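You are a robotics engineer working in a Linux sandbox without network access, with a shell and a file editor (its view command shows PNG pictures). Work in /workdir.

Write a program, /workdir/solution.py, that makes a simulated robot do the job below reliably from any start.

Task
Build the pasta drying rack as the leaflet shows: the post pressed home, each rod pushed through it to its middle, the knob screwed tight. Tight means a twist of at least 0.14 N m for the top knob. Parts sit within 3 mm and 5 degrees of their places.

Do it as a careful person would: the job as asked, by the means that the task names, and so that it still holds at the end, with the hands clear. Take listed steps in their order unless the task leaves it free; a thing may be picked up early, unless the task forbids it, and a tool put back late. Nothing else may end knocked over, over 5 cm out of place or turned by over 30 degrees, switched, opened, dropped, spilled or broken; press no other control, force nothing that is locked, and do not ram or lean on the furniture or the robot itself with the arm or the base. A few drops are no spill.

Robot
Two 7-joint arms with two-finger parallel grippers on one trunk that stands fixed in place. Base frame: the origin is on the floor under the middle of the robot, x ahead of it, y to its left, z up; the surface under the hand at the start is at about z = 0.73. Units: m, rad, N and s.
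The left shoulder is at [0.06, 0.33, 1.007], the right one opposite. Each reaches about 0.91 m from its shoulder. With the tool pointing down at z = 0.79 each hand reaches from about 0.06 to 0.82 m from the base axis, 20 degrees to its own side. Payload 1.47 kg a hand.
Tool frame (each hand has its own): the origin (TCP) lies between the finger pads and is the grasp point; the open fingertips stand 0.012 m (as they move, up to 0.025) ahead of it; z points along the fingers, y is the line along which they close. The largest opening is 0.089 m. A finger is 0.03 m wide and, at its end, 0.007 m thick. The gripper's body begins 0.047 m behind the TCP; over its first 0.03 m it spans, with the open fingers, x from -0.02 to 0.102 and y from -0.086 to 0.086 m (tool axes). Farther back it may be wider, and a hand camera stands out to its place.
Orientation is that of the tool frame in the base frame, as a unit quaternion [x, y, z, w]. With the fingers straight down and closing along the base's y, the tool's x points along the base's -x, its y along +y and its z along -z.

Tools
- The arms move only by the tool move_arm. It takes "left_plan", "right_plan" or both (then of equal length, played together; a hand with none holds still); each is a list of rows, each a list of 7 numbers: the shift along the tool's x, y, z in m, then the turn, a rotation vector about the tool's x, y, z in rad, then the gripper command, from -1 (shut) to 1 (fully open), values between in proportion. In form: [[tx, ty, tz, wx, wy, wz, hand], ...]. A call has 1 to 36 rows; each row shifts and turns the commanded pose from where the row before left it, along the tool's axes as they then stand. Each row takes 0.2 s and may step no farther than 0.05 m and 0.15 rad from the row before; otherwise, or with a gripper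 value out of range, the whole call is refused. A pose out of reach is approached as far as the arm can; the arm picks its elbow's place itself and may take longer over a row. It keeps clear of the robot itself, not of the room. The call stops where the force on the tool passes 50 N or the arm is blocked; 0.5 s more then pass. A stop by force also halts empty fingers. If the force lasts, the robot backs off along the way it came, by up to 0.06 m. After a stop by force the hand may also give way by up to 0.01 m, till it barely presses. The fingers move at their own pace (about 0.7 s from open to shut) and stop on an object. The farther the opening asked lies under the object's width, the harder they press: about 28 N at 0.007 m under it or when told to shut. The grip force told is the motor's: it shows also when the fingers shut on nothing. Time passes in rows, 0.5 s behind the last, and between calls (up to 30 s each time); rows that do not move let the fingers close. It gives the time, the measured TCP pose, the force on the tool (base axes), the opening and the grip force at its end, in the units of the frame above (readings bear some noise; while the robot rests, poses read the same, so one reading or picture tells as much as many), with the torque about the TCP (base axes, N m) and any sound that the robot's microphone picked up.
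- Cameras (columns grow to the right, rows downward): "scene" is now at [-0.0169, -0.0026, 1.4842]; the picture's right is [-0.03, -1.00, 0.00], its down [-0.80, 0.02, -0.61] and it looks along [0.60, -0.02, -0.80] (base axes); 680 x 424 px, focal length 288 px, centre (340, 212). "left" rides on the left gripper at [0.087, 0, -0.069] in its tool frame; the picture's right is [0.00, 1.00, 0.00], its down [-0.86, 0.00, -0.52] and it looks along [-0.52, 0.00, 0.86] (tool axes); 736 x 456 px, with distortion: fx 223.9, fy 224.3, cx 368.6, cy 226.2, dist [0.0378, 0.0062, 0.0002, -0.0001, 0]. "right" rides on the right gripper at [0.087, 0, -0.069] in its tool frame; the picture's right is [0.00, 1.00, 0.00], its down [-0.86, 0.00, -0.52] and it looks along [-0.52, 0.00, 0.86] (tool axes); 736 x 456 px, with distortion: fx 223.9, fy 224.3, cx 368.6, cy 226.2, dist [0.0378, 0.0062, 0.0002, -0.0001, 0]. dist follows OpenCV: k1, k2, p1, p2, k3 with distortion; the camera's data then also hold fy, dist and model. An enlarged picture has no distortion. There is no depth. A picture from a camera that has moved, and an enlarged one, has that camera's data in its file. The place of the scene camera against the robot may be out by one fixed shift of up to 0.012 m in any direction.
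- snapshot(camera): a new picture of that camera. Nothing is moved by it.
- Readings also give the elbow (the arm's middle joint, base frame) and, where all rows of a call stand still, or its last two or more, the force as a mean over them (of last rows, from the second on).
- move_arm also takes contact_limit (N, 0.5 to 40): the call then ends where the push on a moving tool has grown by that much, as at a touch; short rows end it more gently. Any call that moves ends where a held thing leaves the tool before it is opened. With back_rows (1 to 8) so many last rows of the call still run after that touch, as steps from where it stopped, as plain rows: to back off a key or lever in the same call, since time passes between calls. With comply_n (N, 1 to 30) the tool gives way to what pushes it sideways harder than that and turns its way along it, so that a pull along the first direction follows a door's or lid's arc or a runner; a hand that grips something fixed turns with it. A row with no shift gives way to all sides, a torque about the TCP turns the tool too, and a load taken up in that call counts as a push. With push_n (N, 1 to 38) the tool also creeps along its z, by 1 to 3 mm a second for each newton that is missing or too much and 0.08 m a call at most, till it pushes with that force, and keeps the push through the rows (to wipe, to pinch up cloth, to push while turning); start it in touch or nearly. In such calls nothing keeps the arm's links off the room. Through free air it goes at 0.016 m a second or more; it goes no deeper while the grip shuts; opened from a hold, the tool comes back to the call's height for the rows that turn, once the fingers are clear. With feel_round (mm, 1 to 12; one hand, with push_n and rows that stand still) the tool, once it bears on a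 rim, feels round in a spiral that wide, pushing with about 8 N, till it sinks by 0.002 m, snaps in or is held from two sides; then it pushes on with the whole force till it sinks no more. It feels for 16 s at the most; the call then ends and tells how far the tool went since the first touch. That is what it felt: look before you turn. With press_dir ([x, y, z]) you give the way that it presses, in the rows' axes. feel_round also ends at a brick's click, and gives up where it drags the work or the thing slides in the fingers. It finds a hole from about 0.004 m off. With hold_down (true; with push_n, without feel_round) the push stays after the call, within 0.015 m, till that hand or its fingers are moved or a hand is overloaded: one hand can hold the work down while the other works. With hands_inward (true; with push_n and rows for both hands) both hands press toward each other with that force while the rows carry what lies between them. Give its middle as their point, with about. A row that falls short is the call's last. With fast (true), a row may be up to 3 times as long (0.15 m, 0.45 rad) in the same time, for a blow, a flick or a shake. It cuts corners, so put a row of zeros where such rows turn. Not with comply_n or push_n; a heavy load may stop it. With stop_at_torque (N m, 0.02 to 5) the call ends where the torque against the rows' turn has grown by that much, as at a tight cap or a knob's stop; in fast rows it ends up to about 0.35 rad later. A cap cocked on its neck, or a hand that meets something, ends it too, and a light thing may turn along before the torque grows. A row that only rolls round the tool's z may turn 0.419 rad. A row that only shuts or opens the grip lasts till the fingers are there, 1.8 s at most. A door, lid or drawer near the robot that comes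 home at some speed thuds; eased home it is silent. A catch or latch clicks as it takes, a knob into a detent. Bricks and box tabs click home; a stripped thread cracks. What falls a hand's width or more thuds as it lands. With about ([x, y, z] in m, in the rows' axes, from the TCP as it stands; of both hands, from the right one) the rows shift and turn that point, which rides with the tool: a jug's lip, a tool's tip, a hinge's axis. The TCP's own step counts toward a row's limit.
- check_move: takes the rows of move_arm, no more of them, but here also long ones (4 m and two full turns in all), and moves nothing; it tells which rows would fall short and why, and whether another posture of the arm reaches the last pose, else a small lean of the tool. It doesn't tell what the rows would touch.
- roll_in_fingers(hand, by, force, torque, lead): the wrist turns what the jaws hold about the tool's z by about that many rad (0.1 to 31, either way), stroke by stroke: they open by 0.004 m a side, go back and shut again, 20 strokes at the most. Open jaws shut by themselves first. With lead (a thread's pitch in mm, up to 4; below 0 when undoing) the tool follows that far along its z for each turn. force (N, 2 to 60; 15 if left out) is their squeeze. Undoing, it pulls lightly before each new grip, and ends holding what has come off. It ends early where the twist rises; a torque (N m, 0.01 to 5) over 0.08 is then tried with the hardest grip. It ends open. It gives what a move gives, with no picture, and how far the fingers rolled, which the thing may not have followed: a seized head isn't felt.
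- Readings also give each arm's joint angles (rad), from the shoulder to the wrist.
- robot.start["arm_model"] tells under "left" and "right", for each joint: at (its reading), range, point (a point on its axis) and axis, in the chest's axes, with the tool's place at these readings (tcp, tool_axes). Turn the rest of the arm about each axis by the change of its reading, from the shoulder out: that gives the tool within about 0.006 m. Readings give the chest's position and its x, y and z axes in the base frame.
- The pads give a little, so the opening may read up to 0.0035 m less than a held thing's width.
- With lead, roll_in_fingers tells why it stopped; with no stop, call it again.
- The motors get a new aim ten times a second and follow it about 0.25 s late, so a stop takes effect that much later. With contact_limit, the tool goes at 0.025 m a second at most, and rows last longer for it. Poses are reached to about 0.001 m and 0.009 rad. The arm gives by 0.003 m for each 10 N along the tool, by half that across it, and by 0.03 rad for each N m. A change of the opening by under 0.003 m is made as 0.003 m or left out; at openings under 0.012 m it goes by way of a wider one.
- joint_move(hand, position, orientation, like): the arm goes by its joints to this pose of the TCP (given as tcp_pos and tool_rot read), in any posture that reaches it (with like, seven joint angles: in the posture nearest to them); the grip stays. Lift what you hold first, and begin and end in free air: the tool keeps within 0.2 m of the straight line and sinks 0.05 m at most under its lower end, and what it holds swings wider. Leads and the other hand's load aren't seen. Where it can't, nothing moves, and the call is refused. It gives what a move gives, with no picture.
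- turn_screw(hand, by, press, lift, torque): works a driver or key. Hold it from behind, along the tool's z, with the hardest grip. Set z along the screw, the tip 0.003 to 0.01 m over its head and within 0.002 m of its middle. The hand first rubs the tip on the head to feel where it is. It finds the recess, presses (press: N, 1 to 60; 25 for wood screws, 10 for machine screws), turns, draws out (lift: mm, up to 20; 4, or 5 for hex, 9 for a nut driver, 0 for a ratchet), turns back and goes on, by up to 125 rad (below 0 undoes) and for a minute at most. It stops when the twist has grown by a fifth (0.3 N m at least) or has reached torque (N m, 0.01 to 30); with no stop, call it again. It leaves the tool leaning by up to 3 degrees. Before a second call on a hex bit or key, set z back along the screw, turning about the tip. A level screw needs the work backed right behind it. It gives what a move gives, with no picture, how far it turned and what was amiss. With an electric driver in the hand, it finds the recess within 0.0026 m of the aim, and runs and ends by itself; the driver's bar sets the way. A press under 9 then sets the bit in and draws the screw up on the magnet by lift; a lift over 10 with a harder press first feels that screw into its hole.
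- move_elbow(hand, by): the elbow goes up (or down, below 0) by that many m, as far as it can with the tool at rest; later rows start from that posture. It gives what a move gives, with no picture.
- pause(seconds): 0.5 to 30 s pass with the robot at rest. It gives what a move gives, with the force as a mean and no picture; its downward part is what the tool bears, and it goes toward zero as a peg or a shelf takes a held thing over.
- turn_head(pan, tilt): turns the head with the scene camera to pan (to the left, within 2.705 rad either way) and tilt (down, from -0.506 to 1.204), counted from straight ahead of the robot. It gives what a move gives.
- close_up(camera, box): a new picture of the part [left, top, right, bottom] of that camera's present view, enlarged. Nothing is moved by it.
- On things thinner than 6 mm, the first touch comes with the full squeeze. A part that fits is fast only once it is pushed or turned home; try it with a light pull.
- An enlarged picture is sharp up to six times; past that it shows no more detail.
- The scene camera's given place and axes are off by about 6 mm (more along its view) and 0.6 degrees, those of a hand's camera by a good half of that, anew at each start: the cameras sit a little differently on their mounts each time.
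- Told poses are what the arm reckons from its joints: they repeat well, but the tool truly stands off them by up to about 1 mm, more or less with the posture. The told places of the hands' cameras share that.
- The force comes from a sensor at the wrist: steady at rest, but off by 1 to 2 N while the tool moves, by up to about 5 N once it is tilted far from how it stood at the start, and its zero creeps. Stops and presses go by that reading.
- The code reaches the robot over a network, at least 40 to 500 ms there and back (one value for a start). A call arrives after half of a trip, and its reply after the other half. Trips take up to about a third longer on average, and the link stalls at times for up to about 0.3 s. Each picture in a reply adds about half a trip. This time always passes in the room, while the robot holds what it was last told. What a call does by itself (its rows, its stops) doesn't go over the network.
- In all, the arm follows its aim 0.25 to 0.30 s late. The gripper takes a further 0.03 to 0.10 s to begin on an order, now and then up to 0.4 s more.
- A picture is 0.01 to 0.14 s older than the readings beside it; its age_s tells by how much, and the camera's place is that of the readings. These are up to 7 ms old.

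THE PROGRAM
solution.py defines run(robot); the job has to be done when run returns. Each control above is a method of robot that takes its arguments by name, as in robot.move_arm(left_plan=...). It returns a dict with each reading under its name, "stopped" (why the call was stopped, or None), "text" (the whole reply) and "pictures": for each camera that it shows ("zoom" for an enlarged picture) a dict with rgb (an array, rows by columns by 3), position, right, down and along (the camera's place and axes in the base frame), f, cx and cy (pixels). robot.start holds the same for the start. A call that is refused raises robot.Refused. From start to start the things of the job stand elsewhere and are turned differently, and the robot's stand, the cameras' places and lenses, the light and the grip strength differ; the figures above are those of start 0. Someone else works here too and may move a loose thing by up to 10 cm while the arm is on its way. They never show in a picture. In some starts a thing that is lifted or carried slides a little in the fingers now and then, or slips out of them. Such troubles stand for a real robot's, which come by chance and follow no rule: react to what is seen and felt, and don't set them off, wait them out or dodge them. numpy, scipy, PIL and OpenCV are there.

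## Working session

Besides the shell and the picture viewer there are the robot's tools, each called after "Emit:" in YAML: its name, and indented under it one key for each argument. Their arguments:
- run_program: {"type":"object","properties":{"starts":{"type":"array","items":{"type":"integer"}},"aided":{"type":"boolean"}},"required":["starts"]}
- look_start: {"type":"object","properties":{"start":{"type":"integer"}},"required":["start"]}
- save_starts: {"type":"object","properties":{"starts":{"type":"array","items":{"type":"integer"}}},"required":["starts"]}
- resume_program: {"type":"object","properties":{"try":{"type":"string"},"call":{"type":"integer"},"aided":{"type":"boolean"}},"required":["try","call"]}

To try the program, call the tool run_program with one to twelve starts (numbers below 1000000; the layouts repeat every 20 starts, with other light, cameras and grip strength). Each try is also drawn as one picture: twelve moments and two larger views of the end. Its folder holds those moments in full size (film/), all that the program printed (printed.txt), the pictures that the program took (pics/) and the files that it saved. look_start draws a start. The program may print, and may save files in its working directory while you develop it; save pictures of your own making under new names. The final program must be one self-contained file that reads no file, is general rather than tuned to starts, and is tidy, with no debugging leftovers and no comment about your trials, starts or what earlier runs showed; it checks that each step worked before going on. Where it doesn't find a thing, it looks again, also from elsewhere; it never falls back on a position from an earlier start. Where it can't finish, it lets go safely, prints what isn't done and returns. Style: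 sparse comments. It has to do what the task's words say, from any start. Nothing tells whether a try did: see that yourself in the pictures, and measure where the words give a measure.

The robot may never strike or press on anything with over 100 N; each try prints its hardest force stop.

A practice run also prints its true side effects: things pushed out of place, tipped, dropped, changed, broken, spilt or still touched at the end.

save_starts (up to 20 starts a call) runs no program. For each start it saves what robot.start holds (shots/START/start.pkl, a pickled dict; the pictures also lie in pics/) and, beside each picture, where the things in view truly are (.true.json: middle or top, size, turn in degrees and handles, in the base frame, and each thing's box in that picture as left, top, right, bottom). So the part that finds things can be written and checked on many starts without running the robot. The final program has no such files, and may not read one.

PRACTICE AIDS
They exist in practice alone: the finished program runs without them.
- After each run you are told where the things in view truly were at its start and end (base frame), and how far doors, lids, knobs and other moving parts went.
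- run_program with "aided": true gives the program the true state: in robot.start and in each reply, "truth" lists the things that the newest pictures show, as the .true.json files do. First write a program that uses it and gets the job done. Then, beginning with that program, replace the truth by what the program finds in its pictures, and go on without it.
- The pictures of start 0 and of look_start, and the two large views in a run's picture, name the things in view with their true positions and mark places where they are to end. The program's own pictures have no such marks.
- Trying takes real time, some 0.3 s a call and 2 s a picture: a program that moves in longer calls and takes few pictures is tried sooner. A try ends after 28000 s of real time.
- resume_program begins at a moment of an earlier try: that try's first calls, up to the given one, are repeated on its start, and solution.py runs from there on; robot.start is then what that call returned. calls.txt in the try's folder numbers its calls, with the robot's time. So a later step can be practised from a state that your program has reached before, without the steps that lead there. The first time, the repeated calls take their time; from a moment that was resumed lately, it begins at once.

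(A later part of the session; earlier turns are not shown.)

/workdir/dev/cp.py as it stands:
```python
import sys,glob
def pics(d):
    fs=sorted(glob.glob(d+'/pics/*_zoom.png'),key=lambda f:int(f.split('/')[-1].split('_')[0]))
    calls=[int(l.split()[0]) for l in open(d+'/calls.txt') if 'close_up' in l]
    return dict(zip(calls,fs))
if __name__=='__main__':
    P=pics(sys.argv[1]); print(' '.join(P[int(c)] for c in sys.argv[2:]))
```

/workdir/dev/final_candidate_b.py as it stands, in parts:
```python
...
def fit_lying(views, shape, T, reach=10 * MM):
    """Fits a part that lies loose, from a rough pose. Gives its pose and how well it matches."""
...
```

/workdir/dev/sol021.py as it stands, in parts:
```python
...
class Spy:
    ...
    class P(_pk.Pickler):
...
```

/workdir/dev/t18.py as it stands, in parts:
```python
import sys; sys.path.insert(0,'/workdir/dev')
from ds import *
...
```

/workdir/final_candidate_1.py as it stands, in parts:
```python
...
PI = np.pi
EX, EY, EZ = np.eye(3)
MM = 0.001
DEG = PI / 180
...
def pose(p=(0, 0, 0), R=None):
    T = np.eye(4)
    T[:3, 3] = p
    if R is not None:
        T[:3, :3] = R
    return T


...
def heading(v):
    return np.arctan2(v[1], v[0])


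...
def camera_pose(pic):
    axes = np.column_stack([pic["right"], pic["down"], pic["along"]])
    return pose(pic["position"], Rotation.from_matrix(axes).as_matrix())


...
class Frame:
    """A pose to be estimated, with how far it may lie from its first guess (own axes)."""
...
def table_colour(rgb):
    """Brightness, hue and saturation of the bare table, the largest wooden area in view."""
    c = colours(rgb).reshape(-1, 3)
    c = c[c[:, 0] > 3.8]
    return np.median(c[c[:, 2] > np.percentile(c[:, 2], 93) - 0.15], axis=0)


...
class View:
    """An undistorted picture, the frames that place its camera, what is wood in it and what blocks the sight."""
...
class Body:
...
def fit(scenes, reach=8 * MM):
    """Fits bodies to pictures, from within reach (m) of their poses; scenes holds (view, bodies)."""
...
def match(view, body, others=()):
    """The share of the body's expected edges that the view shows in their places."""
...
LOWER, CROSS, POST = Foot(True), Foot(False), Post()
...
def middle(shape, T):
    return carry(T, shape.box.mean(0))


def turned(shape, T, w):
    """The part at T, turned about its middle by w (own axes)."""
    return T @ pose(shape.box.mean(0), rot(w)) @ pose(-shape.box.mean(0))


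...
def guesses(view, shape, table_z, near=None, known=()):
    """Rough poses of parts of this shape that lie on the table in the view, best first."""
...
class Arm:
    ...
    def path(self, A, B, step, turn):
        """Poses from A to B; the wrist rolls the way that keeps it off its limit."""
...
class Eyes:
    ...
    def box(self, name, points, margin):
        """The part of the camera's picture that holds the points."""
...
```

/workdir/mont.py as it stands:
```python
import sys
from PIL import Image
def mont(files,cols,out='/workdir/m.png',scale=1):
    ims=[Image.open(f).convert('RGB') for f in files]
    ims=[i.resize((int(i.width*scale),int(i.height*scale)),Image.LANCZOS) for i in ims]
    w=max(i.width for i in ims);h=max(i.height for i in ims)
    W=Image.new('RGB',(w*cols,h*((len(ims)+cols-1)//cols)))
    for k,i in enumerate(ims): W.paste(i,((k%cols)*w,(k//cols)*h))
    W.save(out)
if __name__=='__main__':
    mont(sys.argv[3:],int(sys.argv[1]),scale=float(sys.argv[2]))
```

```bash
cd /workdir && sed -n 7,54p runs/038_start180/calls.txt | awk '{printf "%s:%s ", $1, $4}'; echo; python3 mont.py 4 0.45 $(python3 dev/cp.py runs/038_start180 7 9 13 16 17 20 28 38 45 54 102 121); for d in runs/038_* runs/039_* runs/042_*; do echo -n "${d##*start}:$(grep -c pause $d/calls.txt) "; done; echo; grep -n "\.rest()" solution.py; sed -n '/    def pick(/,/    def measure/p' solution.py | head -75; sed -n '/^def recognise/,/^def /p' solution.py
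```

```text
7:close_up 8:close_up 9:close_up 10:close_up 11:close_up 12:close_up 13:close_up 14:check_move 15:move_arm 16:close_up 17:close_up 18:check_move 19:move_arm 20:close_up 21:move_arm 22:move_arm 23:check_move 24:move_arm 25:move_arm 26:check_move 27:move_arm 28:close_up 29:move_arm 30:move_arm 31:move_arm 32:move_arm 33:move_arm 34:check_move 35:move_arm 36:check_move 37:move_arm 38:close_up 39:move_arm 40:move_arm 41:move_arm 42:move_arm 43:check_move 44:move_arm 45:close_up 46:check_move 47:check_move 48:check_move 49:move_arm 50:joint_move 51:check_move 52:move_arm 53:move_arm 54:close_up 
168:5 169:5 170:5 171:5 179:8 180:7 181:5 182:5 183:5 184:7 187:5 196:8 172:5 173:5 174:5 175:5 177:8 178:5 185:5 186:5 199:5 204:7 231:5 236:5 243:5 
1014:        arm.rest()
    def pick(self, arm, shape, grasps, opening, onward=lambda held: [[]]):
        """Finds a loose part and takes it by one of grasps(its pose) that lets the tool go on to
        one of onward(its pose in the hand). Gives that pose."""
        missed = []
        untried = lambda G: all(norm(G[:3, 3] - M[:3, 3]) > 0.015 or abs(G[:3, 1] @ M[:3, 1]) < 0.92 for M in missed)
        for T in self.sightings(arm, shape):
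            arm.width = opening
            with suppress(OutOfReach):
                for _ in range(5):
                    seen = self.examine(arm, shape, T, grasps)
                    if not seen:
                        break
                    T, first_view = seen
                    grasp = self.close_in(arm, T, filter(untried, grasps(T)), onward)
                    body, view = Body(shape, Frame(T, 0.003, 0.02)), self.eyes.view(arm.side, corners(shape, T))
                    if self.rack:
                        fit([(first_view, [body]), (view, [body])], 3 * MM)
                    else:  # views from two sides disagree till the cameras are calibrated
                        body.frames[0].restart(0.012, 0.02)
                        fit([(view, [body])], 20 * MM)
                    if match(view, body) < GOOD_MATCH:
                        continue
                    goal = body.T @ inv(T) @ grasp
                    if self.take(arm, shape, body.T, goal):
                        return arm.load.T
                    missed.append(goal)
        raise Trouble(f"no {NAMES[shape]} could be picked up")

    def in_hand(self, arm, shape, held):
        """Measures how a part sits in or before the fingers."""
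        view = self.eyes.view(arm.side, corners(shape, arm.tcp @ held), 0.02)
        for doubt, enough in ((1, SURE_MATCH), (2, GOOD_MATCH)) if arm.opening > 0.005 else ():
            body = Body(shape, view.frames[0], Frame(held, 0.005 * doubt, 0.05 * doubt))
            fit([(view, [body])], 8 * MM * doubt)
            if match(view, body) > enough:
                return body.frames[1].T
        raise Trouble(f"the {NAMES[shape]} has slipped")

    def measure(self, views, extra=(), reach=4 * MM):
def recognise(view, shape, T, reach):
    """Like fit_lying; a lower foot that looks more like the cross foot counts for less."""
    fitted, share = fit_lying([view], shape, T, reach)
    return fitted, share * (0.6 if shape is LOWER and fit_lying([view], CROSS, T, reach)[1] > share else 1)


ARM_LENGTH, WRIST = 0.71, 0.247  # shoulder to wrist, wrist to TCP
# Balls (x, y, z, radius) round the gripper's body, its camera and the wrist, in the tool frame.
HAND = [(0.08, 0, -0.07, 0.03), (0.04, 0, -0.09, 0.035), (0, 0.025, -0.09, 0.04), (0, -0.025, -0.09, 0.04),
        (0, 0, -0.13, 0.05), (0, 0, -0.18, 0.05), (0, 0, -0.24, 0.06)]
FINGER = [(0.002, 0.008, 0.017), (0.008, -0.02, 0.02), (0.022, -0.055, 0.025)]


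class Arm:
    """One arm: keeps the commanded pose and turns goals into rows."""

    def __init__(self, robot, side):
        self.robot, self.side = robot, side
        model = robot.start["arm_model"][side]
        self.shoulder = np.add(model["point"][0], robot.start["chest position"])
        self.sign = np.sign(self.shoulder[1])
        self.roll_sign = np.sign(np.dot(model["axis"][6], model["tool_axes"][2]))
        self.heard = []
        self.read(robot.start)
        self.aim = self.tcp.copy()
        self.width = FULL_OPENING
        self.load = self.source = None  # the loose part it carries, in the tool frame, and where it took it

    def read(self, reply):
        get = lambda name: reply[f"{self.side}_{name}"]
        self.tcp = pose(get("tcp_pos"), Rotation.from_quat(get("tool_rot")).as_matrix())
        self.force = np.array(reply.get(f"{self.side}_mean force", get("contact_force")))
        self.torque, self.opening = np.array(get("wrist_torque")), get("opening")
        self.joints, self.elbow = np.array(get("joint angles")), np.array(get("elbow"))
        self.heard += [line for line in reply["text"].splitlines() if line.startswith("heard")]
        return reply["stopped"]

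    def outward(self, p):
        return heading(np.asarray(p) - self.shoulder)

    def overreach(self, T):
        """How much too far from the shoulder the wrist would be with the tool at T."""
        return norm(backed(T, WRIST)[:3, 3] - self.shoulder) - ARM_LENGTH

    def bodies(self):
        """What the arm hides from a camera."""
        ends = self.shoulder, self.elbow, backed(self.tcp, WRIST)[:3, 3]
        links = [Body(Link(norm(b - a)), Frame(pose(a, rot(between(EZ, b - a))))) for a, b in zip(ends, ends[1:])]
        return [Body(Gripper(self.opening), Frame(self.tcp)), *links]

    def balls(self, T):
        """What the hand, its load and the forearm take up with the tool at T."""
        half = max(self.width, self.opening) / 2
        balls = np.array(HAND + [(0, s * (half + y), z, radius) for y, z, radius in FINGER for s in (1, -1)])
        if self.load:
            balls = np.vstack([balls, beads(self.load.shape, self.load.T)])
        wrist = backed(T, WRIST)[:3, 3]
        back = -toward(self.outward(wrist))
        return np.vstack([np.column_stack([carry(T, balls[:, :3]), balls[:, 3]]),
                          [*(wrist + 0.08 * back), 0.07], [*(wrist + 0.18 * back + 0.04 * EZ), 0.06]])

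    def path(self, A, B, step, turn):
        """Poses from A to B; the wrist rolls the way that keeps it off its limit."""
        swing = between(A[:3, 2], B[:3, 2])
        roll = heading((rot(swing) @ A[:3, :3]).T @ B[:3, 0])
        if abs(roll) > 1.2:
            sweeps = wrap(np.diff([self.outward(T[:3, 3]) for T in (self.tcp, A, B)]))
            done = heading((rot(between(self.tcp[:3, 2], A[:3, 2])) @ self.tcp[:3, :3]).T @ A[:3, 0])
            wrist = wrap(self.joints[6] * self.roll_sign + done + sweeps[0]) + sweeps[1]
            roll = min(roll + np.array([0, 2 * PI, -2 * PI]), key=lambda r: abs(wrist + r) + 0.1 * abs(r))
        shift = B[:3, 3] - A[:3, 3]
        n = int(np.ceil(max(norm(shift) / step, np.hypot(norm(swing), roll) / turn) - 1e-6))
        return [pose(A[:3, 3] + shift * s, rot(swing * s) @ A[:3, :3] @ rot(EZ * roll * s))
                for s in np.linspace(0, 1, n + 1)[1:]]

    def trace(self, goals, step, turn):
        return [T for A, B in zip([self.aim, *goals], goals) for T in self.path(A, B, step, turn)] or [goals[-1]]

    def plan(self, poses):
        hand = np.clip(2 * self.width / FULL_OPENING - 1, -1, 1)
        steps = [inv(A) @ B for A, B in zip([self.aim, *poses], poses)]
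        return {f"{self.side}_plan": [[float(v) for v in (*S[:3, 3], *rotvec(S[:3, :3]), hand)] for S in steps]}

    def reaches(self, *goals):
        try:
            return "every row is in reach" in self.robot.check_move(**self.plan(self.trace(goals, 0.2, 0.7)[:36]))["text"]
        except self.robot.Refused:
            return False

    def play(self, poses, rest=0, **options):
        """Runs through poses; gives why it stopped, or None."""
        poses = list(poses) + [poses[-1]] * rest
        for first in range(0, len(poses), 36):
            part = poses[first:first + 36]
            reply = self.robot.move_arm(**self.plan(part), **options)
            if self.read(reply) or "out of reach" in reply["text"]:
                self.aim = self.tcp.copy()
                return reply["stopped"]
            self.aim = part[-1]
        return None

    def move(self, *goals, step=0.04, turn=0.14, **options):
        return self.play(self.trace(goals, step, turn), **options)

    def press(self, poses, force, **options):
        """Runs through poses while pressing straight down."""
        self.play(poses, push_n=force, press_dir=[float(v) for v in -self.aim[2, :3]], **options)
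        self.aim = self.tcp.copy()

    def miss(self, T):
        D = inv(T) @ self.tcp
        return norm(D[:3, 3]), norm(rotvec(D[:3, :3]))

    def go(self, *goals, **options):
        """A move through free air that has to arrive."""
        stopped = self.move(*goals, **options)
        for retries in (2, 1, 0):
            far, off = self.miss(goals[-1])
            if norm(self.force) > 12:
                self.aim = self.tcp.copy()
                self.move(pose(unit(self.force) * 0.01) @ self.aim)
                raise Trouble(f"the {self.side} hand has met something")
            if stopped or not retries or far > 0.05 or (far < 2 * MM and off < 0.015):
                break
            self.aim = self.tcp.copy()
            stopped = self.move(goals[-1], **options)
        if far > 5 * MM or off > 0.04:
            self.aim = self.tcp.copy()
            raise Trouble(f"the {self.side} hand fell short by {far:.3f} m ({stopped or 'out of reach'})")

    def trim(self, goal, step=0.01):
        """A short, wary move that ends as near to goal as the arm can."""
        zero = self.force
        self.go(goal, step=step, rest=2, contact_limit=8)
        for _ in range(2):
            far, off = self.miss(goal)
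            if (far < 0.8 * MM and off < 0.008) or norm(self.force - zero) > 4:
                break
            D = inv(goal) @ self.tcp
            self.aim = goal @ pose(0.6 * D[:3, 3], rot(0.6 * rotvec(D[:3, :3])))
            self.move(goal, rest=2, contact_limit=8)

    def take_posture(self, T, joints):
        """Goes to T by the joints, in the posture nearest to these."""
        with suppress(self.robot.Refused):
            self.read(self.robot.joint_move(hand=self.side, like=joints, position=T[:3, 3].tolist(),
                                            orientation=Rotation.from_matrix(T[:3, :3]).as_quat().tolist()))
        self.aim = self.tcp.copy()

    def roll(self, by, torque):
        """Turns the knob between the fingers. Gives whether the twist rose to the torque."""
        stopped = self.read(self.robot.roll_in_fingers(hand=self.side, by=by, torque=torque, lead=float(np.sign(by)) * KNOB_PITCH))
        self.aim, self.width = self.tcp.copy(), self.opening
        return "torque" in (stopped or "")

    def grip(self, width):
        self.width = width
        self.play([self.aim])
        return self.opening

    def rest(self):
        self.read(self.robot.pause(seconds=0.5))
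        self.aim = self.tcp.copy()


class Eyes:
    """The three cameras and how each sits on its mount."""

    def __init__(self, robot, arms, rods):
        self.robot, self.arms, self.rods = robot, arms, rods
        pictures = robot.start["pictures"]
        self.wide = {name: dict(pic, rgb=None, size=pic["rgb"].shape[1::-1]) for name, pic in pictures.items()}
        self.table = {name: table_colour(pic["rgb"]) for name, pic in pictures.items()}
        self.nominal = {side: inv(arm.tcp) @ camera_pose(self.wide[side]) for side, arm in arms.items()}
        self.nominal["scene"] = np.eye(4)
        self.mount = {name: Frame(T) for name, T in self.nominal.items()}

    def box(self, name, points, margin):
        """The part of the camera's picture that holds the points."""
        pic = self.wide[name]
        size = np.array(pic["size"], float)
        if points is None:
            return [0.0, 0.0, *map(float, size)]
        stance = self.arms[name].tcp if name in self.arms else camera_pose(pic)
        c = carry(inv(stance @ self.mount[name].T), points)
        depth = np.maximum(c[:, 2:], 0.02)
        spots = np.concatenate([c[:, :2] + s * margin for s in (1, -1)]) / np.tile(depth, (2, 1))
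        r2 = np.minimum(np.sum(spots ** 2, 1, keepdims=True), 4)
        k1, k2 = pic.get("dist", (0, 0))[:2]
        uv = np.clip(spots * (1 + k1 * r2 + k2 * r2 ** 2) * pic["f"] + [pic["cx"], pic["cy"]], 0, size)
        extent = size * np.clip((np.ptp(uv, axis=0) / size).max(), 1 / 6, 1)
        corner = np.clip((uv.min(0) + uv.max(0) - extent) / 2, 0, size - extent)
        return [float(v) for v in (*corner, *(corner + extent))]

    def view(self, name, points=None, margin=0.012):
        pic = self.robot.close_up(camera=name, box=self.box(name, points, margin))["pictures"]["zoom"]
        stance = Frame(camera_pose(pic) @ inv(self.nominal[name]), 0.5 * MM, 0.001)
        robot = [body for arm in self.arms.values() for body in arm.bodies()]
        return View(pic, [stance, self.mount[name]], self.table[name], [*robot, *self.rods.values()])

    def stand(self, arm, target, azimuth, lean, distance):
        """The tool pose from which the hand's camera sees the target clear of the fingers."""
        away = (target - arm.shoulder) * [1, 1, 0]
        R = rot(np.cross(unit(away), EZ) * np.clip(2.5 * (norm(away) - 0.58), 0, 0.5)) @ down(azimuth, lean)
        eye = target - distance * R @ rot(EY * -0.26) @ EZ
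        return pose(eye - R @ self.mount[arm.side].T[:3, 3], R)


NAMES = {LOWER: "lower foot", CROSS: "cross foot", POST: "post", ROD: "rod", KNOB: "knob"}
GOOD_MATCH, SURE_MATCH = 0.6, 0.75
ELBOW_OUT = [0.86, -0.78, -0.84, 2.18, -0.56, 1.55, 0.2]
TURNED_OVER = [0.86 - PI, 0.78, PI - 0.84, 2.18, -0.56, 1.55, 0.2]  # the same, with the shoulder the other way round
CROSSING, OVER_RACK = 0.115, 0.42  # heights above the table
OPEN_AIR = 0.12


class Mover:
    """Moving the arms round the growing rack."""

    def __init__(self, robot):
        self.robot = robot
        self.arms = self.left, self.right = Arm(robot, "left"), Arm(robot, "right")
        self.left.heard = self.right.heard
        self.table = 0.73
        self.rack = self.post = self.knob = None
        self.built, self.rods = [], {}

    @property
    def parts(self):
        return [*self.built, *self.rods.values()]

    def other(self, arm):
        return self.right if arm is self.left else self.left

    def from_rack(self, p):
        return (np.asarray(p) - self.rack.T[:3, 3]) * [1, 1, 0]

    def clearance(self, arm, poses):
        """How far the arm stays off the rack at each pose."""
        if not self.post:
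            return np.ones(len(poses))
        rack = np.vstack([beads(body.shape, body.T) for body in (*self.parts, self.knob) if body])
        return np.array([np.min(cdist(balls[:, :3], rack[:, :3]) - balls[:, 3:] - rack[:, 3]) for balls in map(arm.balls, poses)])

    def suits(self, arm, *poses):
        return max(map(arm.overreach, poses)) < 0.01 and self.clearance(arm, poses).min() > 0.01
< truncated lines 289-362 >
...     rest = arm.trace([home], 0.05, PI)
            if arm.miss(home)[0] < 0.2 or min(self.elbow_room(arm, T).min() for T in (arm.aim, *rest)) >= OPEN_AIR:
                return
            self.edge_away(arm)
        raise Trouble(f"the {arm.side} hand could not draw back")

    def park(self, *arms, posture=ELBOW_OUT):
        for arm in arms:
            home = self.parking(arm)
            if arm.miss(home)[0] > 0.01:
                self.draw_back(arm, home)
            if arm.miss(home)[0] > 0.01 or norm(arm.joints - posture) > 0.3:
                arm.take_posture(home, posture)

    def let_go(self, arm, opening=FULL_OPENING):
        arm.grip(opening)
        arm.load = None
        arm.move(backed(arm.aim, 0.06))

    def lower(self, arm, floor):
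        """Goes down till something is touched. Gives how far above floor that was."""
        arm.move(raised(arm.aim, floor - 0.012 - arm.aim[2, 3]), step=0.004, contact_limit=4)
        return arm.tcp[2, 3] - floor

    def put_down(self, arm, *goals):
        """Sets the held part on the table with the tool at one of the goals, warily, as it may have slipped."""
        floor, is_rod = goals[0][2, 3], arm.load.shape is ROD
        with suppress(Trouble):
            self.travel(arm, *(raised(goal, 0.04) for goal in goals), contact_limit=10,
                        height=max(self.carrying_height(arm.aim), 0.32 * is_rod))
        if self.lower(arm, floor) > 0.07 and is_rod:
            self.tip_over(arm, floor)
        self.let_go(arm, arm.opening + 0.008)

    def tip_over(self, arm, floor):
        """Lays down a rod that hangs from the fingers, by drawing the hand aside while its end rests on the table."""
        along = toward(heading(arm.aim[:3, 0]))
        arm.move(raised(arm.aim, 0.04), pose(0.04 * EZ - 0.12 * along) @ arm.aim)
        for _ in range(4):
            if self.lower(arm, floor) < 0.05:
                break
            arm.press(arm.trace([pose(0.07 * along) @ arm.aim], 0.0025, 0.1), 3)

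    def free(self, arm):
        """Lays back what the hand carries, or lets go of what it holds in the rack."""
        arm.rest()
        if arm.load and arm.opening > 0.005:
            arm.move(raised(arm.aim, 0.05), step=0.01, contact_limit=10)
            self.put_down(arm, arm.source)
        elif arm.miss(self.parking(arm))[0] > 0.01:
            self.let_go(arm, min(arm.opening + 0.02, FULL_OPENING))
        arm.load = None

    def recover(self):
        for arm in self.arms:
            self.free(arm)
            self.park(arm)


class Bench(Mover):
    """Finding, taking and measuring parts."""

    def __init__(self, robot):
        super().__init__(robot)
        self.eyes = Eyes(robot, {arm.side: arm for arm in self.arms}, self.rods)
        self.last_rod = None

    def table_view(self):
        area = [(x, y, self.table) for x in (0.25, 0.85) for y in (-0.7, 0.7)]
        return self.eyes.view("scene", np.array(area))

    def bare_spots(self, radius, own=None):
        """Places on the table and how much bare wood lies round each, the part own aside."""
        view = self.table_view()
        wood, dark, pale = (overhead(view, name, self.table) for name in ("wood", "dark", "pale"))
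        bare, cells = wood - dark - pale > 0.4, at_height(self.table)
        if own:
            local = np.abs(carry(inv(own.T), cells) - own.shape.box.mean(0))
            bare |= np.all(local < np.ptp(own.shape.box, axis=0) / 2 + 0.04, axis=2) & (wood > 0.3)
        room = cv2.distanceTransform(cv2.medianBlur(bare.astype(np.uint8), 5), cv2.DIST_L2, 5) * CELL
        return cells.reshape(-1, 3), np.minimum(room.ravel(), radius)

    def spot(self, camera, shape):
        """Rough poses of the loose parts of a shape that a camera shows within reach, the likeliest first.
        Of the rods, any that lie across the others come first, then those near the rack."""
        view = self.table_view() if camera == "scene" else self.eyes.view(camera)
        found = [T for T in guesses(view, shape, self.table, known=self.parts)
                 if min(norm((middle(shape, T) - arm.shoulder)[:2]) for arm in self.arms) < 0.78]
        if shape is ROD:
            in_line_with_rest = lambda T: np.median([norm(np.cross(T[:3, 2], U[:3, 2])) for U in found]) < 0.06
            found = sorted(found, key=lambda T: (in_line_with_rest(T), norm(self.from_rack(T[:3, 3]))))
        rated = []
        for T in found:
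            if sum(share > GOOD_MATCH for _, share in rated) < 3:
                rated.append(recognise(self.eyes.view(camera, corners(shape, T), 0.04), shape, T, 15 * MM))
        rated.sort(key=lambda item: -min(item[1], GOOD_MATCH if shape is ROD else 1))
        return [T for T, share in rated if share > 0.3]

    def sightings(self, arm, shape):
        """Rough poses of loose parts of a shape: by the head first, then by the hand from several places."""
        if shape is ROD and self.last_rod is not None:  # its neighbour on the rack's side has to go before the rack overhangs it
            yield pose(-0.008 * unit(self.from_rack(self.last_rod[:3, 3]))) @ self.last_rod
        self.park(arm)
        yield from self.spot("scene", shape)
        for x, y in ((0.4, 0.38), (0.52, 0.5), (0.28, 0.25)):
            with suppress(OutOfReach):
                self.travel(arm, pose((x, y * arm.sign, self.table + 0.34), down(0, -0.45)), height=0.34, rest=1)
            yield from self.spot(arm.side, shape)

    def viewpoints(self, arm, shape, T, azimuth):
        centre, distance = middle(shape, T), 0.19 + np.ptp(shape.box, axis=0).max() / 3
        best = 0.1 if shape is KNOB else -0.3
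        angles = sorted(product(np.arange(-3, 5) * PI / 4, (-0.3, 0.1, 0.5, -0.7)), key=lambda a: abs(a[0]) + 3 * abs(a[1] - best))
        poses = (self.eyes.stand(arm, centre, azimuth + turn, lean, distance) for turn, lean in angles)
        return [view for view in poses if self.suits(arm, view)][:8]

    def examine(self, arm, shape, T, grasps):
        """Looks at a sighting from above. Gives the part's pose and the view, or None."""
        long = np.argmax(np.ptp(shape.box, axis=0))
        for _ in range(3):
            centre, axis = middle(shape, T), T[:3, long] * (shape is not KNOB)
            self.travel(arm, *self.viewpoints(arm, shape, T, heading(grasps(T)[0][:3, 0])), rest=1)
            near = guesses(self.eyes.view(arm.side, corners(shape, T), 0.12), shape, self.table, centre, self.parts)
            for T in sorted(near, key=lambda T: norm(middle(shape, T) - centre) + 0.2 * norm(np.cross(axis, T[:3, long])))[:3]:
                view = self.eyes.view(arm.side, corners(shape, T), 0.025)
                T, share = recognise(view, shape, T, 10 * MM)
                if share > GOOD_MATCH:
                    break
            else:
                return None
            if norm(middle(shape, T) - centre) < 0.045:
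                return T, view
        return None

    def close_in(self, arm, T, grasps, onward):
        """Goes to just before the first grasp from which the part at T can be taken on. Gives that grasp."""
        grasps = [G for G in grasps if self.suits(arm, G, backed(G, 0.07))][:8]
        choices = [[backed(G, 0.07), G] + (then and self.route(arm, G, then[0], self.carrying_height(then[0])) + then[1:])
                   for G in grasps for then in onward(inv(G) @ T)]
        return choices[self.travel(arm, *choices, height=0.07, rest=1)][1]

    def draw_aside(self, arm, force, torque):
        """Draws a part away from what one finger has met beside it; force and torque are the readings in free air."""
        arm.press([arm.aim] * 4, 8)
        across, along = arm.tcp[:3, 1], arm.tcp[:3, 0]
        away = toward(heading(across)) * np.sign((arm.torque - torque) @ along + 0.04 * (arm.force - force) @ across)
        arm.move(raised(arm.aim, 0.002))
        arm.grip(0)
        arm.press([arm.aim] * 5 + arm.trace([pose(0.035 * away) @ arm.aim], 0.0025, 0.1), 8)

    def take(self, arm, shape, T, goal):
        """Goes forward to goal and grips the part at T. Gives whether it is between the fingers."""
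        opening, width = arm.width, np.ptp(shape.box, axis=0)[np.argmax(np.abs(goal[:3, 1] @ T[:3, :3]))]
        stopped = arm.move(backed(goal, 0.05), backed(goal, 0.006 * (shape is ROD)), step=0.02, contact_limit=6)
        if stopped:
            arm.move(backed(arm.aim, 0.015))
        if stopped or shape is ROD:
            arm.grip(width + 0.0035)  # the fingers are thicker above their tips and must pass what lies beside
            unloaded = arm.force, arm.torque
            stopped = arm.move(goal, step=0.003, contact_limit=6)
        if not stopped or arm.miss(goal)[0] < 3 * MM:
            if abs(arm.grip(0) - width + 0.0015) < 0.004:
                arm.source, arm.load = goal, Body(shape, Frame(inv(arm.tcp) @ T))
                return True
        elif arm.miss(goal)[0] < 0.025 and np.min(beads(shape, T) @ [0, 0, 1, -1]) < self.table + 0.012:
            self.draw_aside(arm, *unloaded)
        self.let_go(arm, opening)
        return False

    def pick(self, arm, shape, grasps, opening, onward=lambda held: [[]]):
        """Finds a loose part and takes it by one of grasps(its pose) that lets the tool go on to
        one of onward(its pose in the hand). Gives that pose."""
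        missed = []
        untried = lambda G: all(norm(G[:3, 3] - M[:3, 3]) > 0.015 or abs(G[:3, 1] @ M[:3, 1]) < 0.92 for M in missed)
        for T in self.sightings(arm, shape):
            arm.width = opening
            with suppress(OutOfReach):
                for _ in range(5):
                    seen = self.examine(arm, shape, T, grasps)
                    if not seen:
                        break
                    T, first_view = seen
                    grasp = self.close_in(arm, T, filter(untried, grasps(T)), onward)
                    body, view = Body(shape, Frame(T, 0.003, 0.02)), self.eyes.view(arm.side, corners(shape, T))
                    if self.rack:
                        fit([(first_view, [body]), (view, [body])], 3 * MM)
                    else:  # views from two sides disagree till the cameras are calibrated
                        body.frames[0].restart(0.012, 0.02)
                        fit([(view, [body])], 20 * MM)
                    if match(view, body) < GOOD_MATCH:
                        continue
                    goal = body.T @ inv(T) @ grasp
                    if self.take(arm, shape, body.T, goal):
                        return arm.load.T
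                    missed.append(goal)
        raise Trouble(f"no {NAMES[shape]} could be picked up")

    def in_hand(self, arm, shape, held):
        """Measures how a part sits in or before the fingers."""
        view = self.eyes.view(arm.side, corners(shape, arm.tcp @ held), 0.02)
        for doubt, enough in ((1, SURE_MATCH), (2, GOOD_MATCH)) if arm.opening > 0.005 else ():
            body = Body(shape, view.frames[0], Frame(held, 0.005 * doubt, 0.05 * doubt))
            fit([(view, [body])], 8 * MM * doubt)
            if match(view, body) > enough:
                return body.frames[1].T
        raise Trouble(f"the {NAMES[shape]} has slipped")

    def measure(self, views, extra=(), reach=4 * MM):
        """Fits the rack, and the extra bodies with it. Gives how well the feet match in the best view."""
        self.rack.T = levelled(raised(self.rack.T, self.table - self.rack.T[2, 3]))
        self.rack.restart([0.003, 0.003, 0.001], [0.002, 0.002, 0.03])
        self.eyes.mount["scene"].restart(0.001, 0.001)
        fit([(view, self.built + list(extra)) for view in views], reach)
        self.eyes.mount["scene"].restart()
        self.rack.restart()
        return max(match(view, foot, [*self.built, *extra]) for view in views for foot in self.built[:2])

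    def sight(self, arm, shape, held, views):
        """Measures the rack and a held part together. Gives the part's pose in the hand."""
        for doubt in (1, 3):
            part = Body(shape, Frame(arm.tcp, 0.003 * doubt, 0.03 * doubt), Frame(held))
            feet = self.measure(views, [part], 4 * MM * doubt)
            slide = slide_to_ends(views, part.T, 0.03, self.built) if shape is ROD else 0
            if abs(slide) > 4 * MM:
                part.frames[1].T = held @ pose(EZ * slide)
                feet = self.measure(views, [part])
            if min(feet, max(match(view, part, self.built) for view in views)) > GOOD_MATCH:
                return inv(arm.tcp) @ part.T
        raise Trouble(f"the {NAMES[shape]} has slipped" if feet > GOOD_MATCH else "the rack is not where it was")

    def rack_points(self):
        top = 0.36 if self.post else 0.04
        return carry(self.rack.T, [(x, y, z) for x in (-0.12, 0.12) for y in (-0.12, 0.12) for z in (0, top)])

    def rack_guesses(self, before):
        for turn in (0, 0.15, -0.15):
            yield before @ spin(EZ * turn)
        for T in guesses(self.table_view(), LOWER, self.table, before[:3, 3]):
            turn = wrap(heading(T[:3, 0]) - heading(before[:3, 0]), PI / min(len(self.built), 2))
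            yield pose([*T[:2, 3], self.table], rot(EZ * turn) @ before[:3, :3])

    def find_rack(self):
        """Looks for the rack afresh, in case it has been shifted or has not followed the hand."""
        before = self.rack.T.copy()
        best, found = GOOD_MATCH, before
        for start in self.rack_guesses(before):
            self.rack.T = start
            view = self.eyes.view("scene", self.rack_points(), 0.03)
            self.rack.restart([0.01, 0.01, 0], [0, 0, 0.08])
            fit([(view, self.built)], 12 * MM)
            share = self.measure([view])
            if share > best:
                best, found = share, self.rack.T.copy()
            if share > SURE_MATCH:
                break
        self.rack.T = found
        if found is before:
            raise Trouble("the rack can't be made out")

    def from_side(self, target, points):
        """A view by the left hand from beside the target."""
        arm, goals = self.left, []
        arm.width = 0.01
        for azimuth in (1.7, 2.1, 1.3):
            R = down(azimuth - PI / 2) @ rot(-EX * 0.45)
            goals.append(pose(target + 0.19 * toward(azimuth) + 0.14 * EZ - R @ self.eyes.mount[arm.side].T[:3, 3], R))
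        if min(arm.miss(goal)[0] for goal in goals) > 0.01:
            self.travel(arm, *goals, height=goals[0][2, 3] - self.table, rest=2)
        return self.eyes.view(arm.side, points)


ENTRY = 95 * DEG  # the side from which the rods go in
FIRST_STROKE = 2 * POST_RADIUS + 0.008
PLAY, SWAY = 0.88 * MM, [0.015, 0.015, 0]  # of a rod in its hole
STEEP, FLAT = 0.2, 0.7  # how far the hand leans out from the rack at a rod
LEANS = (-0.9, 0.45)  # how far the hand can lean at the table
KNOB_HOLD = down(ENTRY - PI + 0.9)
TIGHT = 0.22  # N m, with a margin over what the task asks


def lengthwise(p, axis, up):
```

View /workdir/m.png

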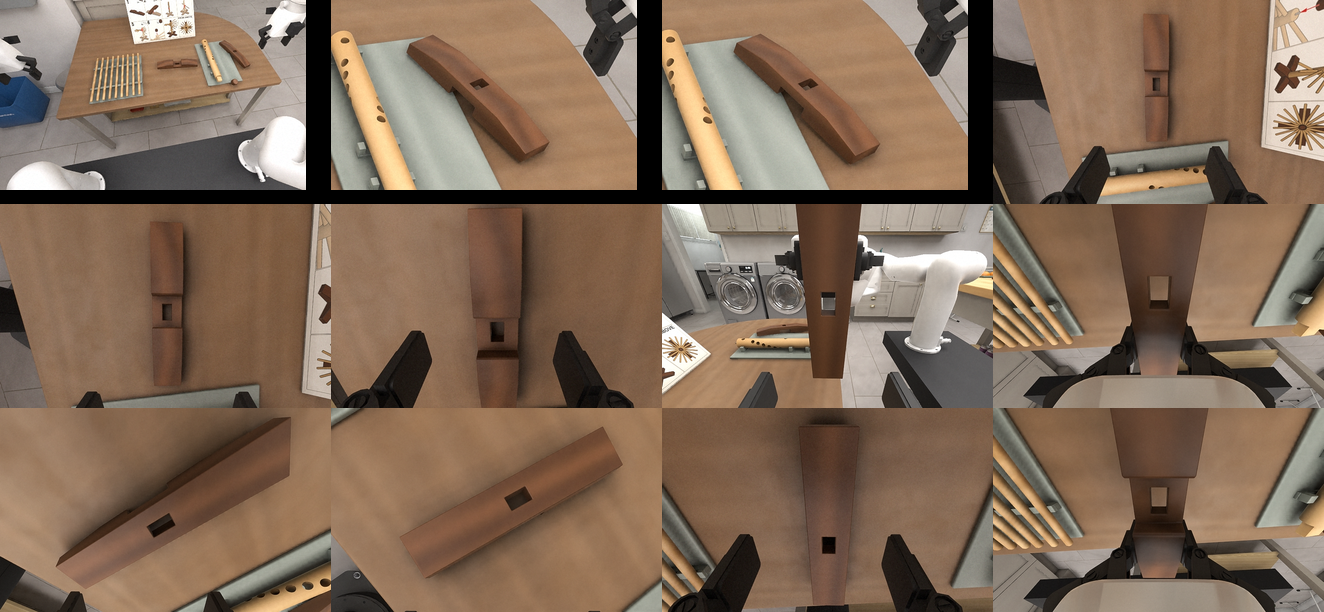

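```bash
cd /workdir && sed -n '/^def fit_lying/,/^def recognise/p' solution.py; python3 dev/cp.py runs/038_start180 16 17 20; f=$(python3 dev/cp.py runs/038_start180 17); cat ${f%.png}.json; ls runs/038_start180/pics | head -8; grep -n "^def guesses" -A22 solution.py
```

```text
def fit_lying(views, shape, T, reach=10 * MM):
    """Fits a part that lies loose, from a rough pose. Gives its pose and how well it matches."""
    def attempt(start, span, turn):
        pivot = pose(shape.box.mean(0))
        body = Body(shape, Frame(start @ pivot, 0.012, turn), Frame(inv(pivot)))
        for view in views:
            view.frames[0].T = view.frames[0].prior.copy()
        fit([(view, [body]) for view in views], span)
        return body.T, min(match(view, body) for view in views)

    if shape is POST:
        T = attempt(T, reach, [0.06, 0.06, 0])[0]
        ends = [T, T @ pose(EZ * (POST_HEIGHT - TENON[2]), rot(EX * PI)), T @ pose(EZ * POST_HEIGHT, rot(EX * PI))]
        options = [E @ pose(EZ * slide, rot(EZ * roll)) for E in ends
                   for slide in (-0.012, -0.006, 0, 0.006, 0.012) for roll in np.arange(0, PI, 12 * DEG)]
        return attempt(max(options, key=lambda option: hole_darkness(views, option)), 5 * MM, [0.03, 0.03, 0.15])
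    if shape is ROD:
        T = attempt(T, min(reach, 7 * MM), [0.04, 0.04, 0])[0]
        return attempt(T @ pose(EZ * slide_to_ends(views, T, 0.15)), 4 * MM, [0.04, 0.04, 0])
    if shape is KNOB:
        results = []
        for tilt, count in ((0, 1), (PI, 1), (0.4, 6), (PI / 2, 12)):
            for way in toward(np.arange(count) * 2 * PI / count):
                results.append(attempt(pose(middle(shape, T), rot(way * tilt)) @ pose(-shape.box.mean(0)), reach, [0.2, 0.2, 0]))
            best = max(results, key=lambda result: result[1])
            if best[1] > 0.8 and tilt:
                break
        for way in (EX, -EX, EY, -EY) if 0.5 < best[1] < 0.9 else ():
            results.append(attempt(turned(shape, best[0], 0.15 * way), 2 * MM, [0.2, 0.2, 0]))
        return max(results, key=lambda result: result[1])
    results, slack = [], [0.1, 0.08, 0.08]
    for roll in (0, PI, PI / 2, -PI / 2):
        flat = attempt(turned(shape, T, EX * roll), reach, slack)
        results.append(flat)
        for tilt, span in ((0.17 * EX, 4 * MM), (-0.17 * EX, 4 * MM), (0.17 * EY, reach), (-0.17 * EY, reach)):
            if results[-1][1] > 0.88:
                return results[-1]
            results.append(attempt(turned(shape, flat[0], tilt), span, slack))
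    return max(results, key=lambda result: result[1])


def recognise(view, shape, T, reach):
runs/038_start180/pics/020_zoom.png runs/038_start180/pics/021_zoom.png runs/038_start180/pics/024_zoom.png
{"position": [0.6086, -0.1255, 1.0114], "right": [0.9932, -0.0972, 0.0643], "down": [-0.1088, -0.9712, 0.2122], "along": [0.0418, -0.2178, -0.9751], "f": 368.0, "cx": 389.7, "cy": 356.5, "age_s": 0.037}000_left.json
000_left.png
000_right.json
000_right.png
000_scene.json
000_scene.png
009_zoom.json
009_zoom.png
538:def guesses(view, shape, table_z, near=None, known=()):
539-    """Rough poses of parts of this shape that lie on the table in the view, best first."""
540-    length, width, gap, z, count = {LOWER: (0.24, 0.046, 0.006, 0.018, 3), CROSS: (0.24, 0.046, 0.006, 0.022, 3),
541-                                    POST: (0.32, 0.036, 0.006, 0.028, 2), ROD: (0.3, 0.012, 0.004, 0.024, 12),
542-                                    KNOB: (0.036, 0.036, 0.008, 0.02, 4)}[shape]
543-    plan = overhead(view, shape.wood, table_z + z)
544-    if near is not None:
545-        plan[norm(FLOOR_PLAN - near[:2], axis=2) > 0.16 + length / 2] = 0
546-    cells = np.nonzero(plan > 0.05)
547-    plan[tuple(np.array(cells)[:, hidden_by_parts(view, at_height(table_z + z)[cells], known)])] = 0
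548-    poses = []
549-    for _, (x, y), angle in bars(plan, length, width, gap, count):
550-        R = rot(EZ * angle) @ (LYING if shape in (POST, ROD) else np.eye(3))
551-        poses.append(pose(np.array([x, y, table_z + z]) - R @ shape.box.mean(0), R))
552-    return poses
553-
554-
555-def hidden_by_parts(view, X, bodies):
556-    """Which points appear at or next to one of the bodies."""
557-    mask = np.zeros(view.size[::-1], np.uint8)
558-    for body in bodies:
559-        uv, depth = view.project(corners(body.shape, body.T))
560-        if depth.min() > 0.01:
```

```bash
cd /workdir && cat > dev/t21.py <<'E'
import sys, json, numpy as np
sys.path[:0] = ['/workdir', '/workdir/dev']
from PIL import Image
import final_candidate_1 as S
from final_candidate_1 import *
from cp import pics
np.set_printoptions(precision=3, suppress=True, linewidth=160)
def load(f):
    p = json.load(open(f[:-4] + '.json')); p['rgb'] = np.array(Image.open(f).convert('RGB')); return p
def view(d, f, cam):
    p = load(f)
    return View(p, [Frame(camera_pose(p), 0.5 * MM, 0.001), Frame(np.eye(4))], table_colour(load(f'{d}/pics/000_{cam}.png')['rgb']))
def table(v, shape, T, reach=10 * MM):
    def attempt(start, span, turn):
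        pivot = pose(shape.box.mean(0))
        body = Body(shape, Frame(start @ pivot, 0.012, turn), Frame(inv(pivot)))
        v.frames[0].T = v.frames[0].prior.copy()
        fit([(v, [body])], span)
        return body.T, match(v, body)
    out, slack = [], [0.1, 0.08, 0.08]
    for roll in (0, PI, PI / 2, -PI / 2):
        flat = attempt(turned(shape, T, EX * roll), reach, slack)
        out.append([flat] + [attempt(turned(shape, flat[0], t), s, slack) for t, s in ((0.17 * EX, 4 * MM), (-0.17 * EX, 4 * MM), (0.17 * EY, reach), (-0.17 * EY, reach))])
    return out
if __name__ == '__main__':
    d = 'runs/038_start180'; P = pics(d)
    g = guesses(view(d, P[16], 'right'), LOWER, 0.73, np.array([0.62, -0.104, 0.745]))
    T = min(g, key=lambda T: norm(T[:2, 3] - [0.62, -0.104])); print('guess', T[:3, 3], heading(T[:3, 0]) / DEG)
    for c in (17, 20):
        v = view(d, P[c], 'right')
        for roll, row in zip((0, 180, 90, -90), table(v, LOWER, T)):
            b = max(row, key=lambda r: r[1]); print(c, roll, np.array([r[1] for r in row]), middle(LOWER, b[0]), b[0][:3, 2])
    v = view(d, P[17], 'right'); Image.fromarray(np.hstack([load(P[17])['rgb'], np.repeat((v.maps['dark'] * 255).astype(np.uint8)[..., None], 3, 2)])).save('m.png')
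E
python3 dev/t21.py
```

```text
guess [ 0.612 -0.106  0.733] 84.0
17 0 [0.637 0.685 0.626 0.709 0.874] [ 0.615 -0.104  0.74 ] [-0.015 -0.058  0.998]
17 180 [0.707 0.63  0.711 0.799 0.685] [ 0.614 -0.109  0.73 ] [ 0.01   0.187 -0.982]
17 90 [0.703 0.682 0.492 0.486 0.541] [ 0.609 -0.105  0.749] [ 0.995 -0.097  0.037]
17 -90 [0.532 0.64  0.506 0.586 0.568] [ 0.604 -0.104  0.754] [-0.982  0.101  0.157]
20 0 [0.963 0.845 0.962 0.962 0.72 ] [ 0.615 -0.102  0.741] [ 0.004 -0.006  1.   ]
20 180 [0.741 0.642 0.634 0.7   0.715] [ 0.615 -0.104  0.741] [ 0.052  0.001 -0.999]
20 90 [0.551 0.6   0.572 0.404 0.584] [ 0.607 -0.102  0.751] [ 0.982 -0.1   -0.16 ]
20 -90 [0.523 0.612 0.511 0.545 0.5  ] [ 0.615 -0.107  0.753] [-0.97   0.111  0.218]
```

View /workdir/m.png

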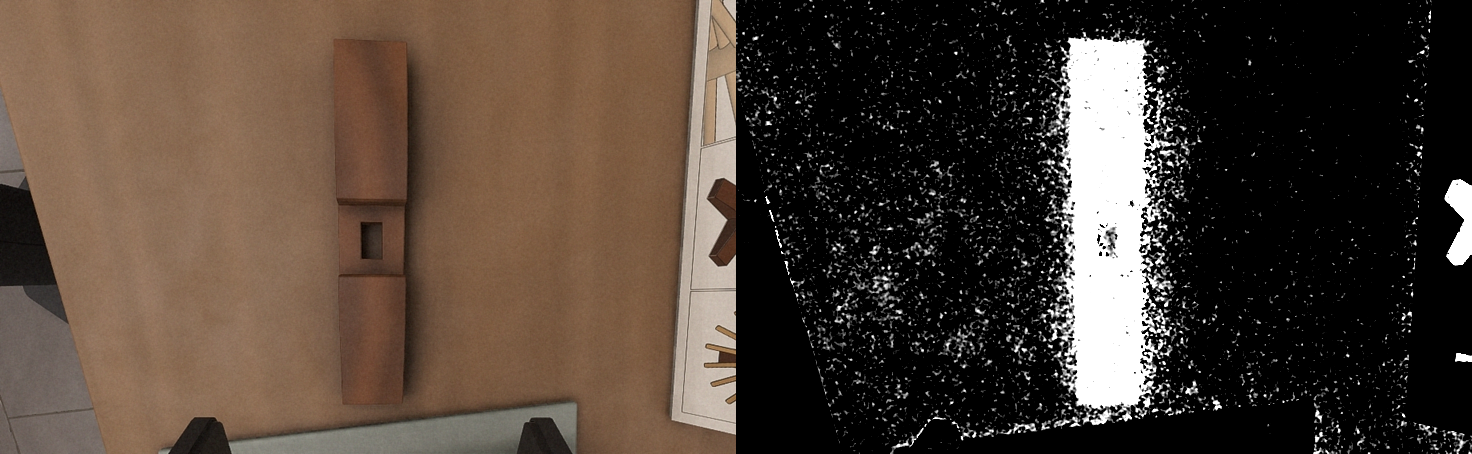

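```bash
cd /workdir && nproc && cat > dev/t22.py <<'E'
import sys, glob, pickle
sys.path[:0] = ['/workdir', '/workdir/dev']
import cv2; cv2.setNumThreads(1)
from t21 import *
from multiprocessing import Pool
def one(d):
    # the first hand views of the lower foot: wide, enlarged, close
    try:
        P = pics(d); calls = sorted(P)
        hand = [c for c in calls[:25] if json.load(open(P[c][:-4] + '.json'))['position'][2] < 1.3][:3]
        p = load(P[hand[1]]); cam = 'right' if p['right'][0] > 0 else 'left'
        wide, v, near = (view(d, P[c], cam) for c in hand)
        mid = (np.array(p['rgb'].shape[1::-1]) / 2 - [p['cx'], p['cy']]) / p['f']
        ray = np.array(p['along']) + mid[0] * np.array(p['right']) + mid[1] * np.array(p['down'])
        c = np.array(p['position']) + ray * (0.745 - p['position'][2]) / ray[2]
        T = min(guesses(wide, LOWER, 0.73, c), key=lambda T: norm(T[:2, 3] - c[:2]))
        out = []
        for shift in ((0, 0, 0), (0.002, 0.002, 0), (-0.002, -0.002, 0)):
            R, s = fit_lying([v], LOWER, pose(shift) @ T)
            R2, s2 = fit_lying([near], LOWER, R)
            body = Body(LOWER, Frame(R, 0.012, 0.02)); fit([(near, [body])], 20 * MM)
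            out.append((round(R[2, 2], 1), round(s, 2), round(match(near, body), 2), round(R2[2, 2], 1), round(s2, 2)))
        return d, [tuple(map(float, o)) for o in out]
    except Exception as e: return d, repr(e)
if __name__ == '__main__':
    ds = [d for r in ('033', '034', '035', '037', '038', '039', '041', '042') for d in sorted(glob.glob(f'runs/{r}_*'))]
    with Pool(4) as pool: res = pool.map(one, ds)
    ok = [r for r in res if not isinstance(r[1], str)]
    print(len(res), len(ok), [r for r in res if isinstance(r[1], str)][:3])
    for d, o in ok:
        if any(x[0] < 0.9 or x[1] < 0.88 or x[3] < 0.9 or x[2] < 0.85 for x in o): print(d[5:], o)
E
OMP_NUM_THREADS=1 OPENBLAS_NUM_THREADS=1 timeout 560 python3 dev/t22.py
```

```text
2
79 79 []
033_start112 [(0.0, 0.15, 0.0, 0.0, 0.0), (0.0, 0.14, 0.0, -0.0, 0.11), (0.0, 0.14, 0.0, 0.0, 0.0)]
033_start115 [(-1.0, 0.27, 0.0, -1.0, 0.0), (-1.0, 0.27, 0.0, -0.1, 0.36), (1.0, 0.23, 0.0, 1.0, 0.0)]
033_start118 [(-1.0, 0.06, 0.03, -1.0, 0.04), (-1.0, 0.07, 0.0, -0.1, 0.07), (-1.0, 0.08, 0.0, -0.0, 0.03)]
033_start120 [(1.0, 0.68, 0.77, 1.0, 0.84), (-1.0, 0.48, 0.41, 1.0, 0.55), (1.0, 0.7, 0.77, 1.0, 0.84)]
034_start128 [(-1.0, 0.6, 0.7, 1.0, 0.77), (-1.0, 0.76, 0.59, 1.0, 0.77), (-1.0, 0.61, 0.41, -1.0, 0.59)]
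034_start142 [(1.0, 0.84, 0.89, 1.0, 0.96), (1.0, 0.85, 0.9, 1.0, 0.96), (1.0, 0.85, 0.89, 1.0, 0.96)]
035_start133 [(1.0, 0.93, 0.84, 1.0, 0.96), (1.0, 0.93, 0.84, 1.0, 0.96), (1.0, 0.93, 0.84, 1.0, 0.96)]
035_start134 [(1.0, 0.92, 0.96, 1.0, 0.96), (1.0, 0.92, 0.81, 1.0, 0.96), (1.0, 0.92, 0.85, 1.0, 0.96)]
035_start135 [(1.0, 0.96, 0.84, 1.0, 0.94), (1.0, 0.96, 0.84, 1.0, 0.94), (1.0, 0.96, 0.82, 1.0, 0.94)]
035_start144 [(1.0, 0.97, 0.82, 1.0, 0.94), (1.0, 0.97, 0.82, 1.0, 0.94), (1.0, 0.97, 0.83, 1.0, 0.94)]
035_start145 [(0.0, 0.03, 0.0, 0.0, 0.0), (-0.0, 0.03, 0.0, -0.0, 0.02), (-0.2, 0.05, 0.0, -0.2, 0.0)]
037_start153 [(1.0, 0.96, 0.35, 0.2, 0.59), (1.0, 0.96, 0.34, -1.0, 0.49), (1.0, 0.96, 0.35, -1.0, 0.52)]
037_start159 [(0.0, 0.01, 0.0, 0.0, 0.0), (0.2, 0.01, 0.0, 0.2, 0.0), (0.0, 0.01, 0.0, 0.0, 0.0)]
037_start160 [(1.0, 0.97, 0.95, 1.0, 0.95), (1.0, 0.97, 0.95, 1.0, 0.95), (-1.0, 0.77, 0.5, 1.0, 0.91)]
038_start180 [(1.0, 0.87, 0.79, 1.0, 0.96), (1.0, 0.97, 0.96, 1.0, 0.96), (1.0, 0.87, 0.76, 1.0, 0.96)]
038_start183 [(1.0, 0.1, 0.0, 1.0, 0.0), (1.0, 0.09, 0.0, 1.0, 0.0), (1.0, 0.1, 0.0, 1.0, 0.0)]
038_start187 [(1.0, 0.28, 0.31, 1.0, 0.8), (1.0, 0.86, 0.83, 1.0, 0.78), (1.0, 0.25, 0.39, 0.2, 0.36)]
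039_start175 [(1.0, 0.96, 0.81, 1.0, 0.93), (1.0, 0.96, 0.81, 1.0, 0.93), (1.0, 0.96, 0.81, 1.0, 0.93)]
039_start185 [(1.0, 0.97, 0.85, 1.0, 0.91), (1.0, 0.97, 0.84, 1.0, 0.91), (1.0, 0.97, 0.84, 1.0, 0.91)]
041_start208 [(1.0, 0.96, 0.86, 1.0, 0.86), (1.0, 0.96, 0.85, 1.0, 0.86), (1.0, 0.78, 0.62, 1.0, 0.94)]
041_start213 [(1.0, 0.96, 0.81, 1.0, 0.96), (1.0, 0.96, 0.84, 1.0, 0.96), (1.0, 0.96, 0.81, 1.0, 0.96)]
041_start224 [(1.0, 0.97, 0.83, 1.0, 0.95), (1.0, 0.97, 0.84, 1.0, 0.95), (1.0, 0.97, 0.83, 1.0, 0.95)]
042_start243 [(1.0, 0.97, 0.77, 1.0, 0.79), (1.0, 0.97, 0.8, 1.0, 0.78), (1.0, 0.97, 0.79, 1.0, 0.82)]
```

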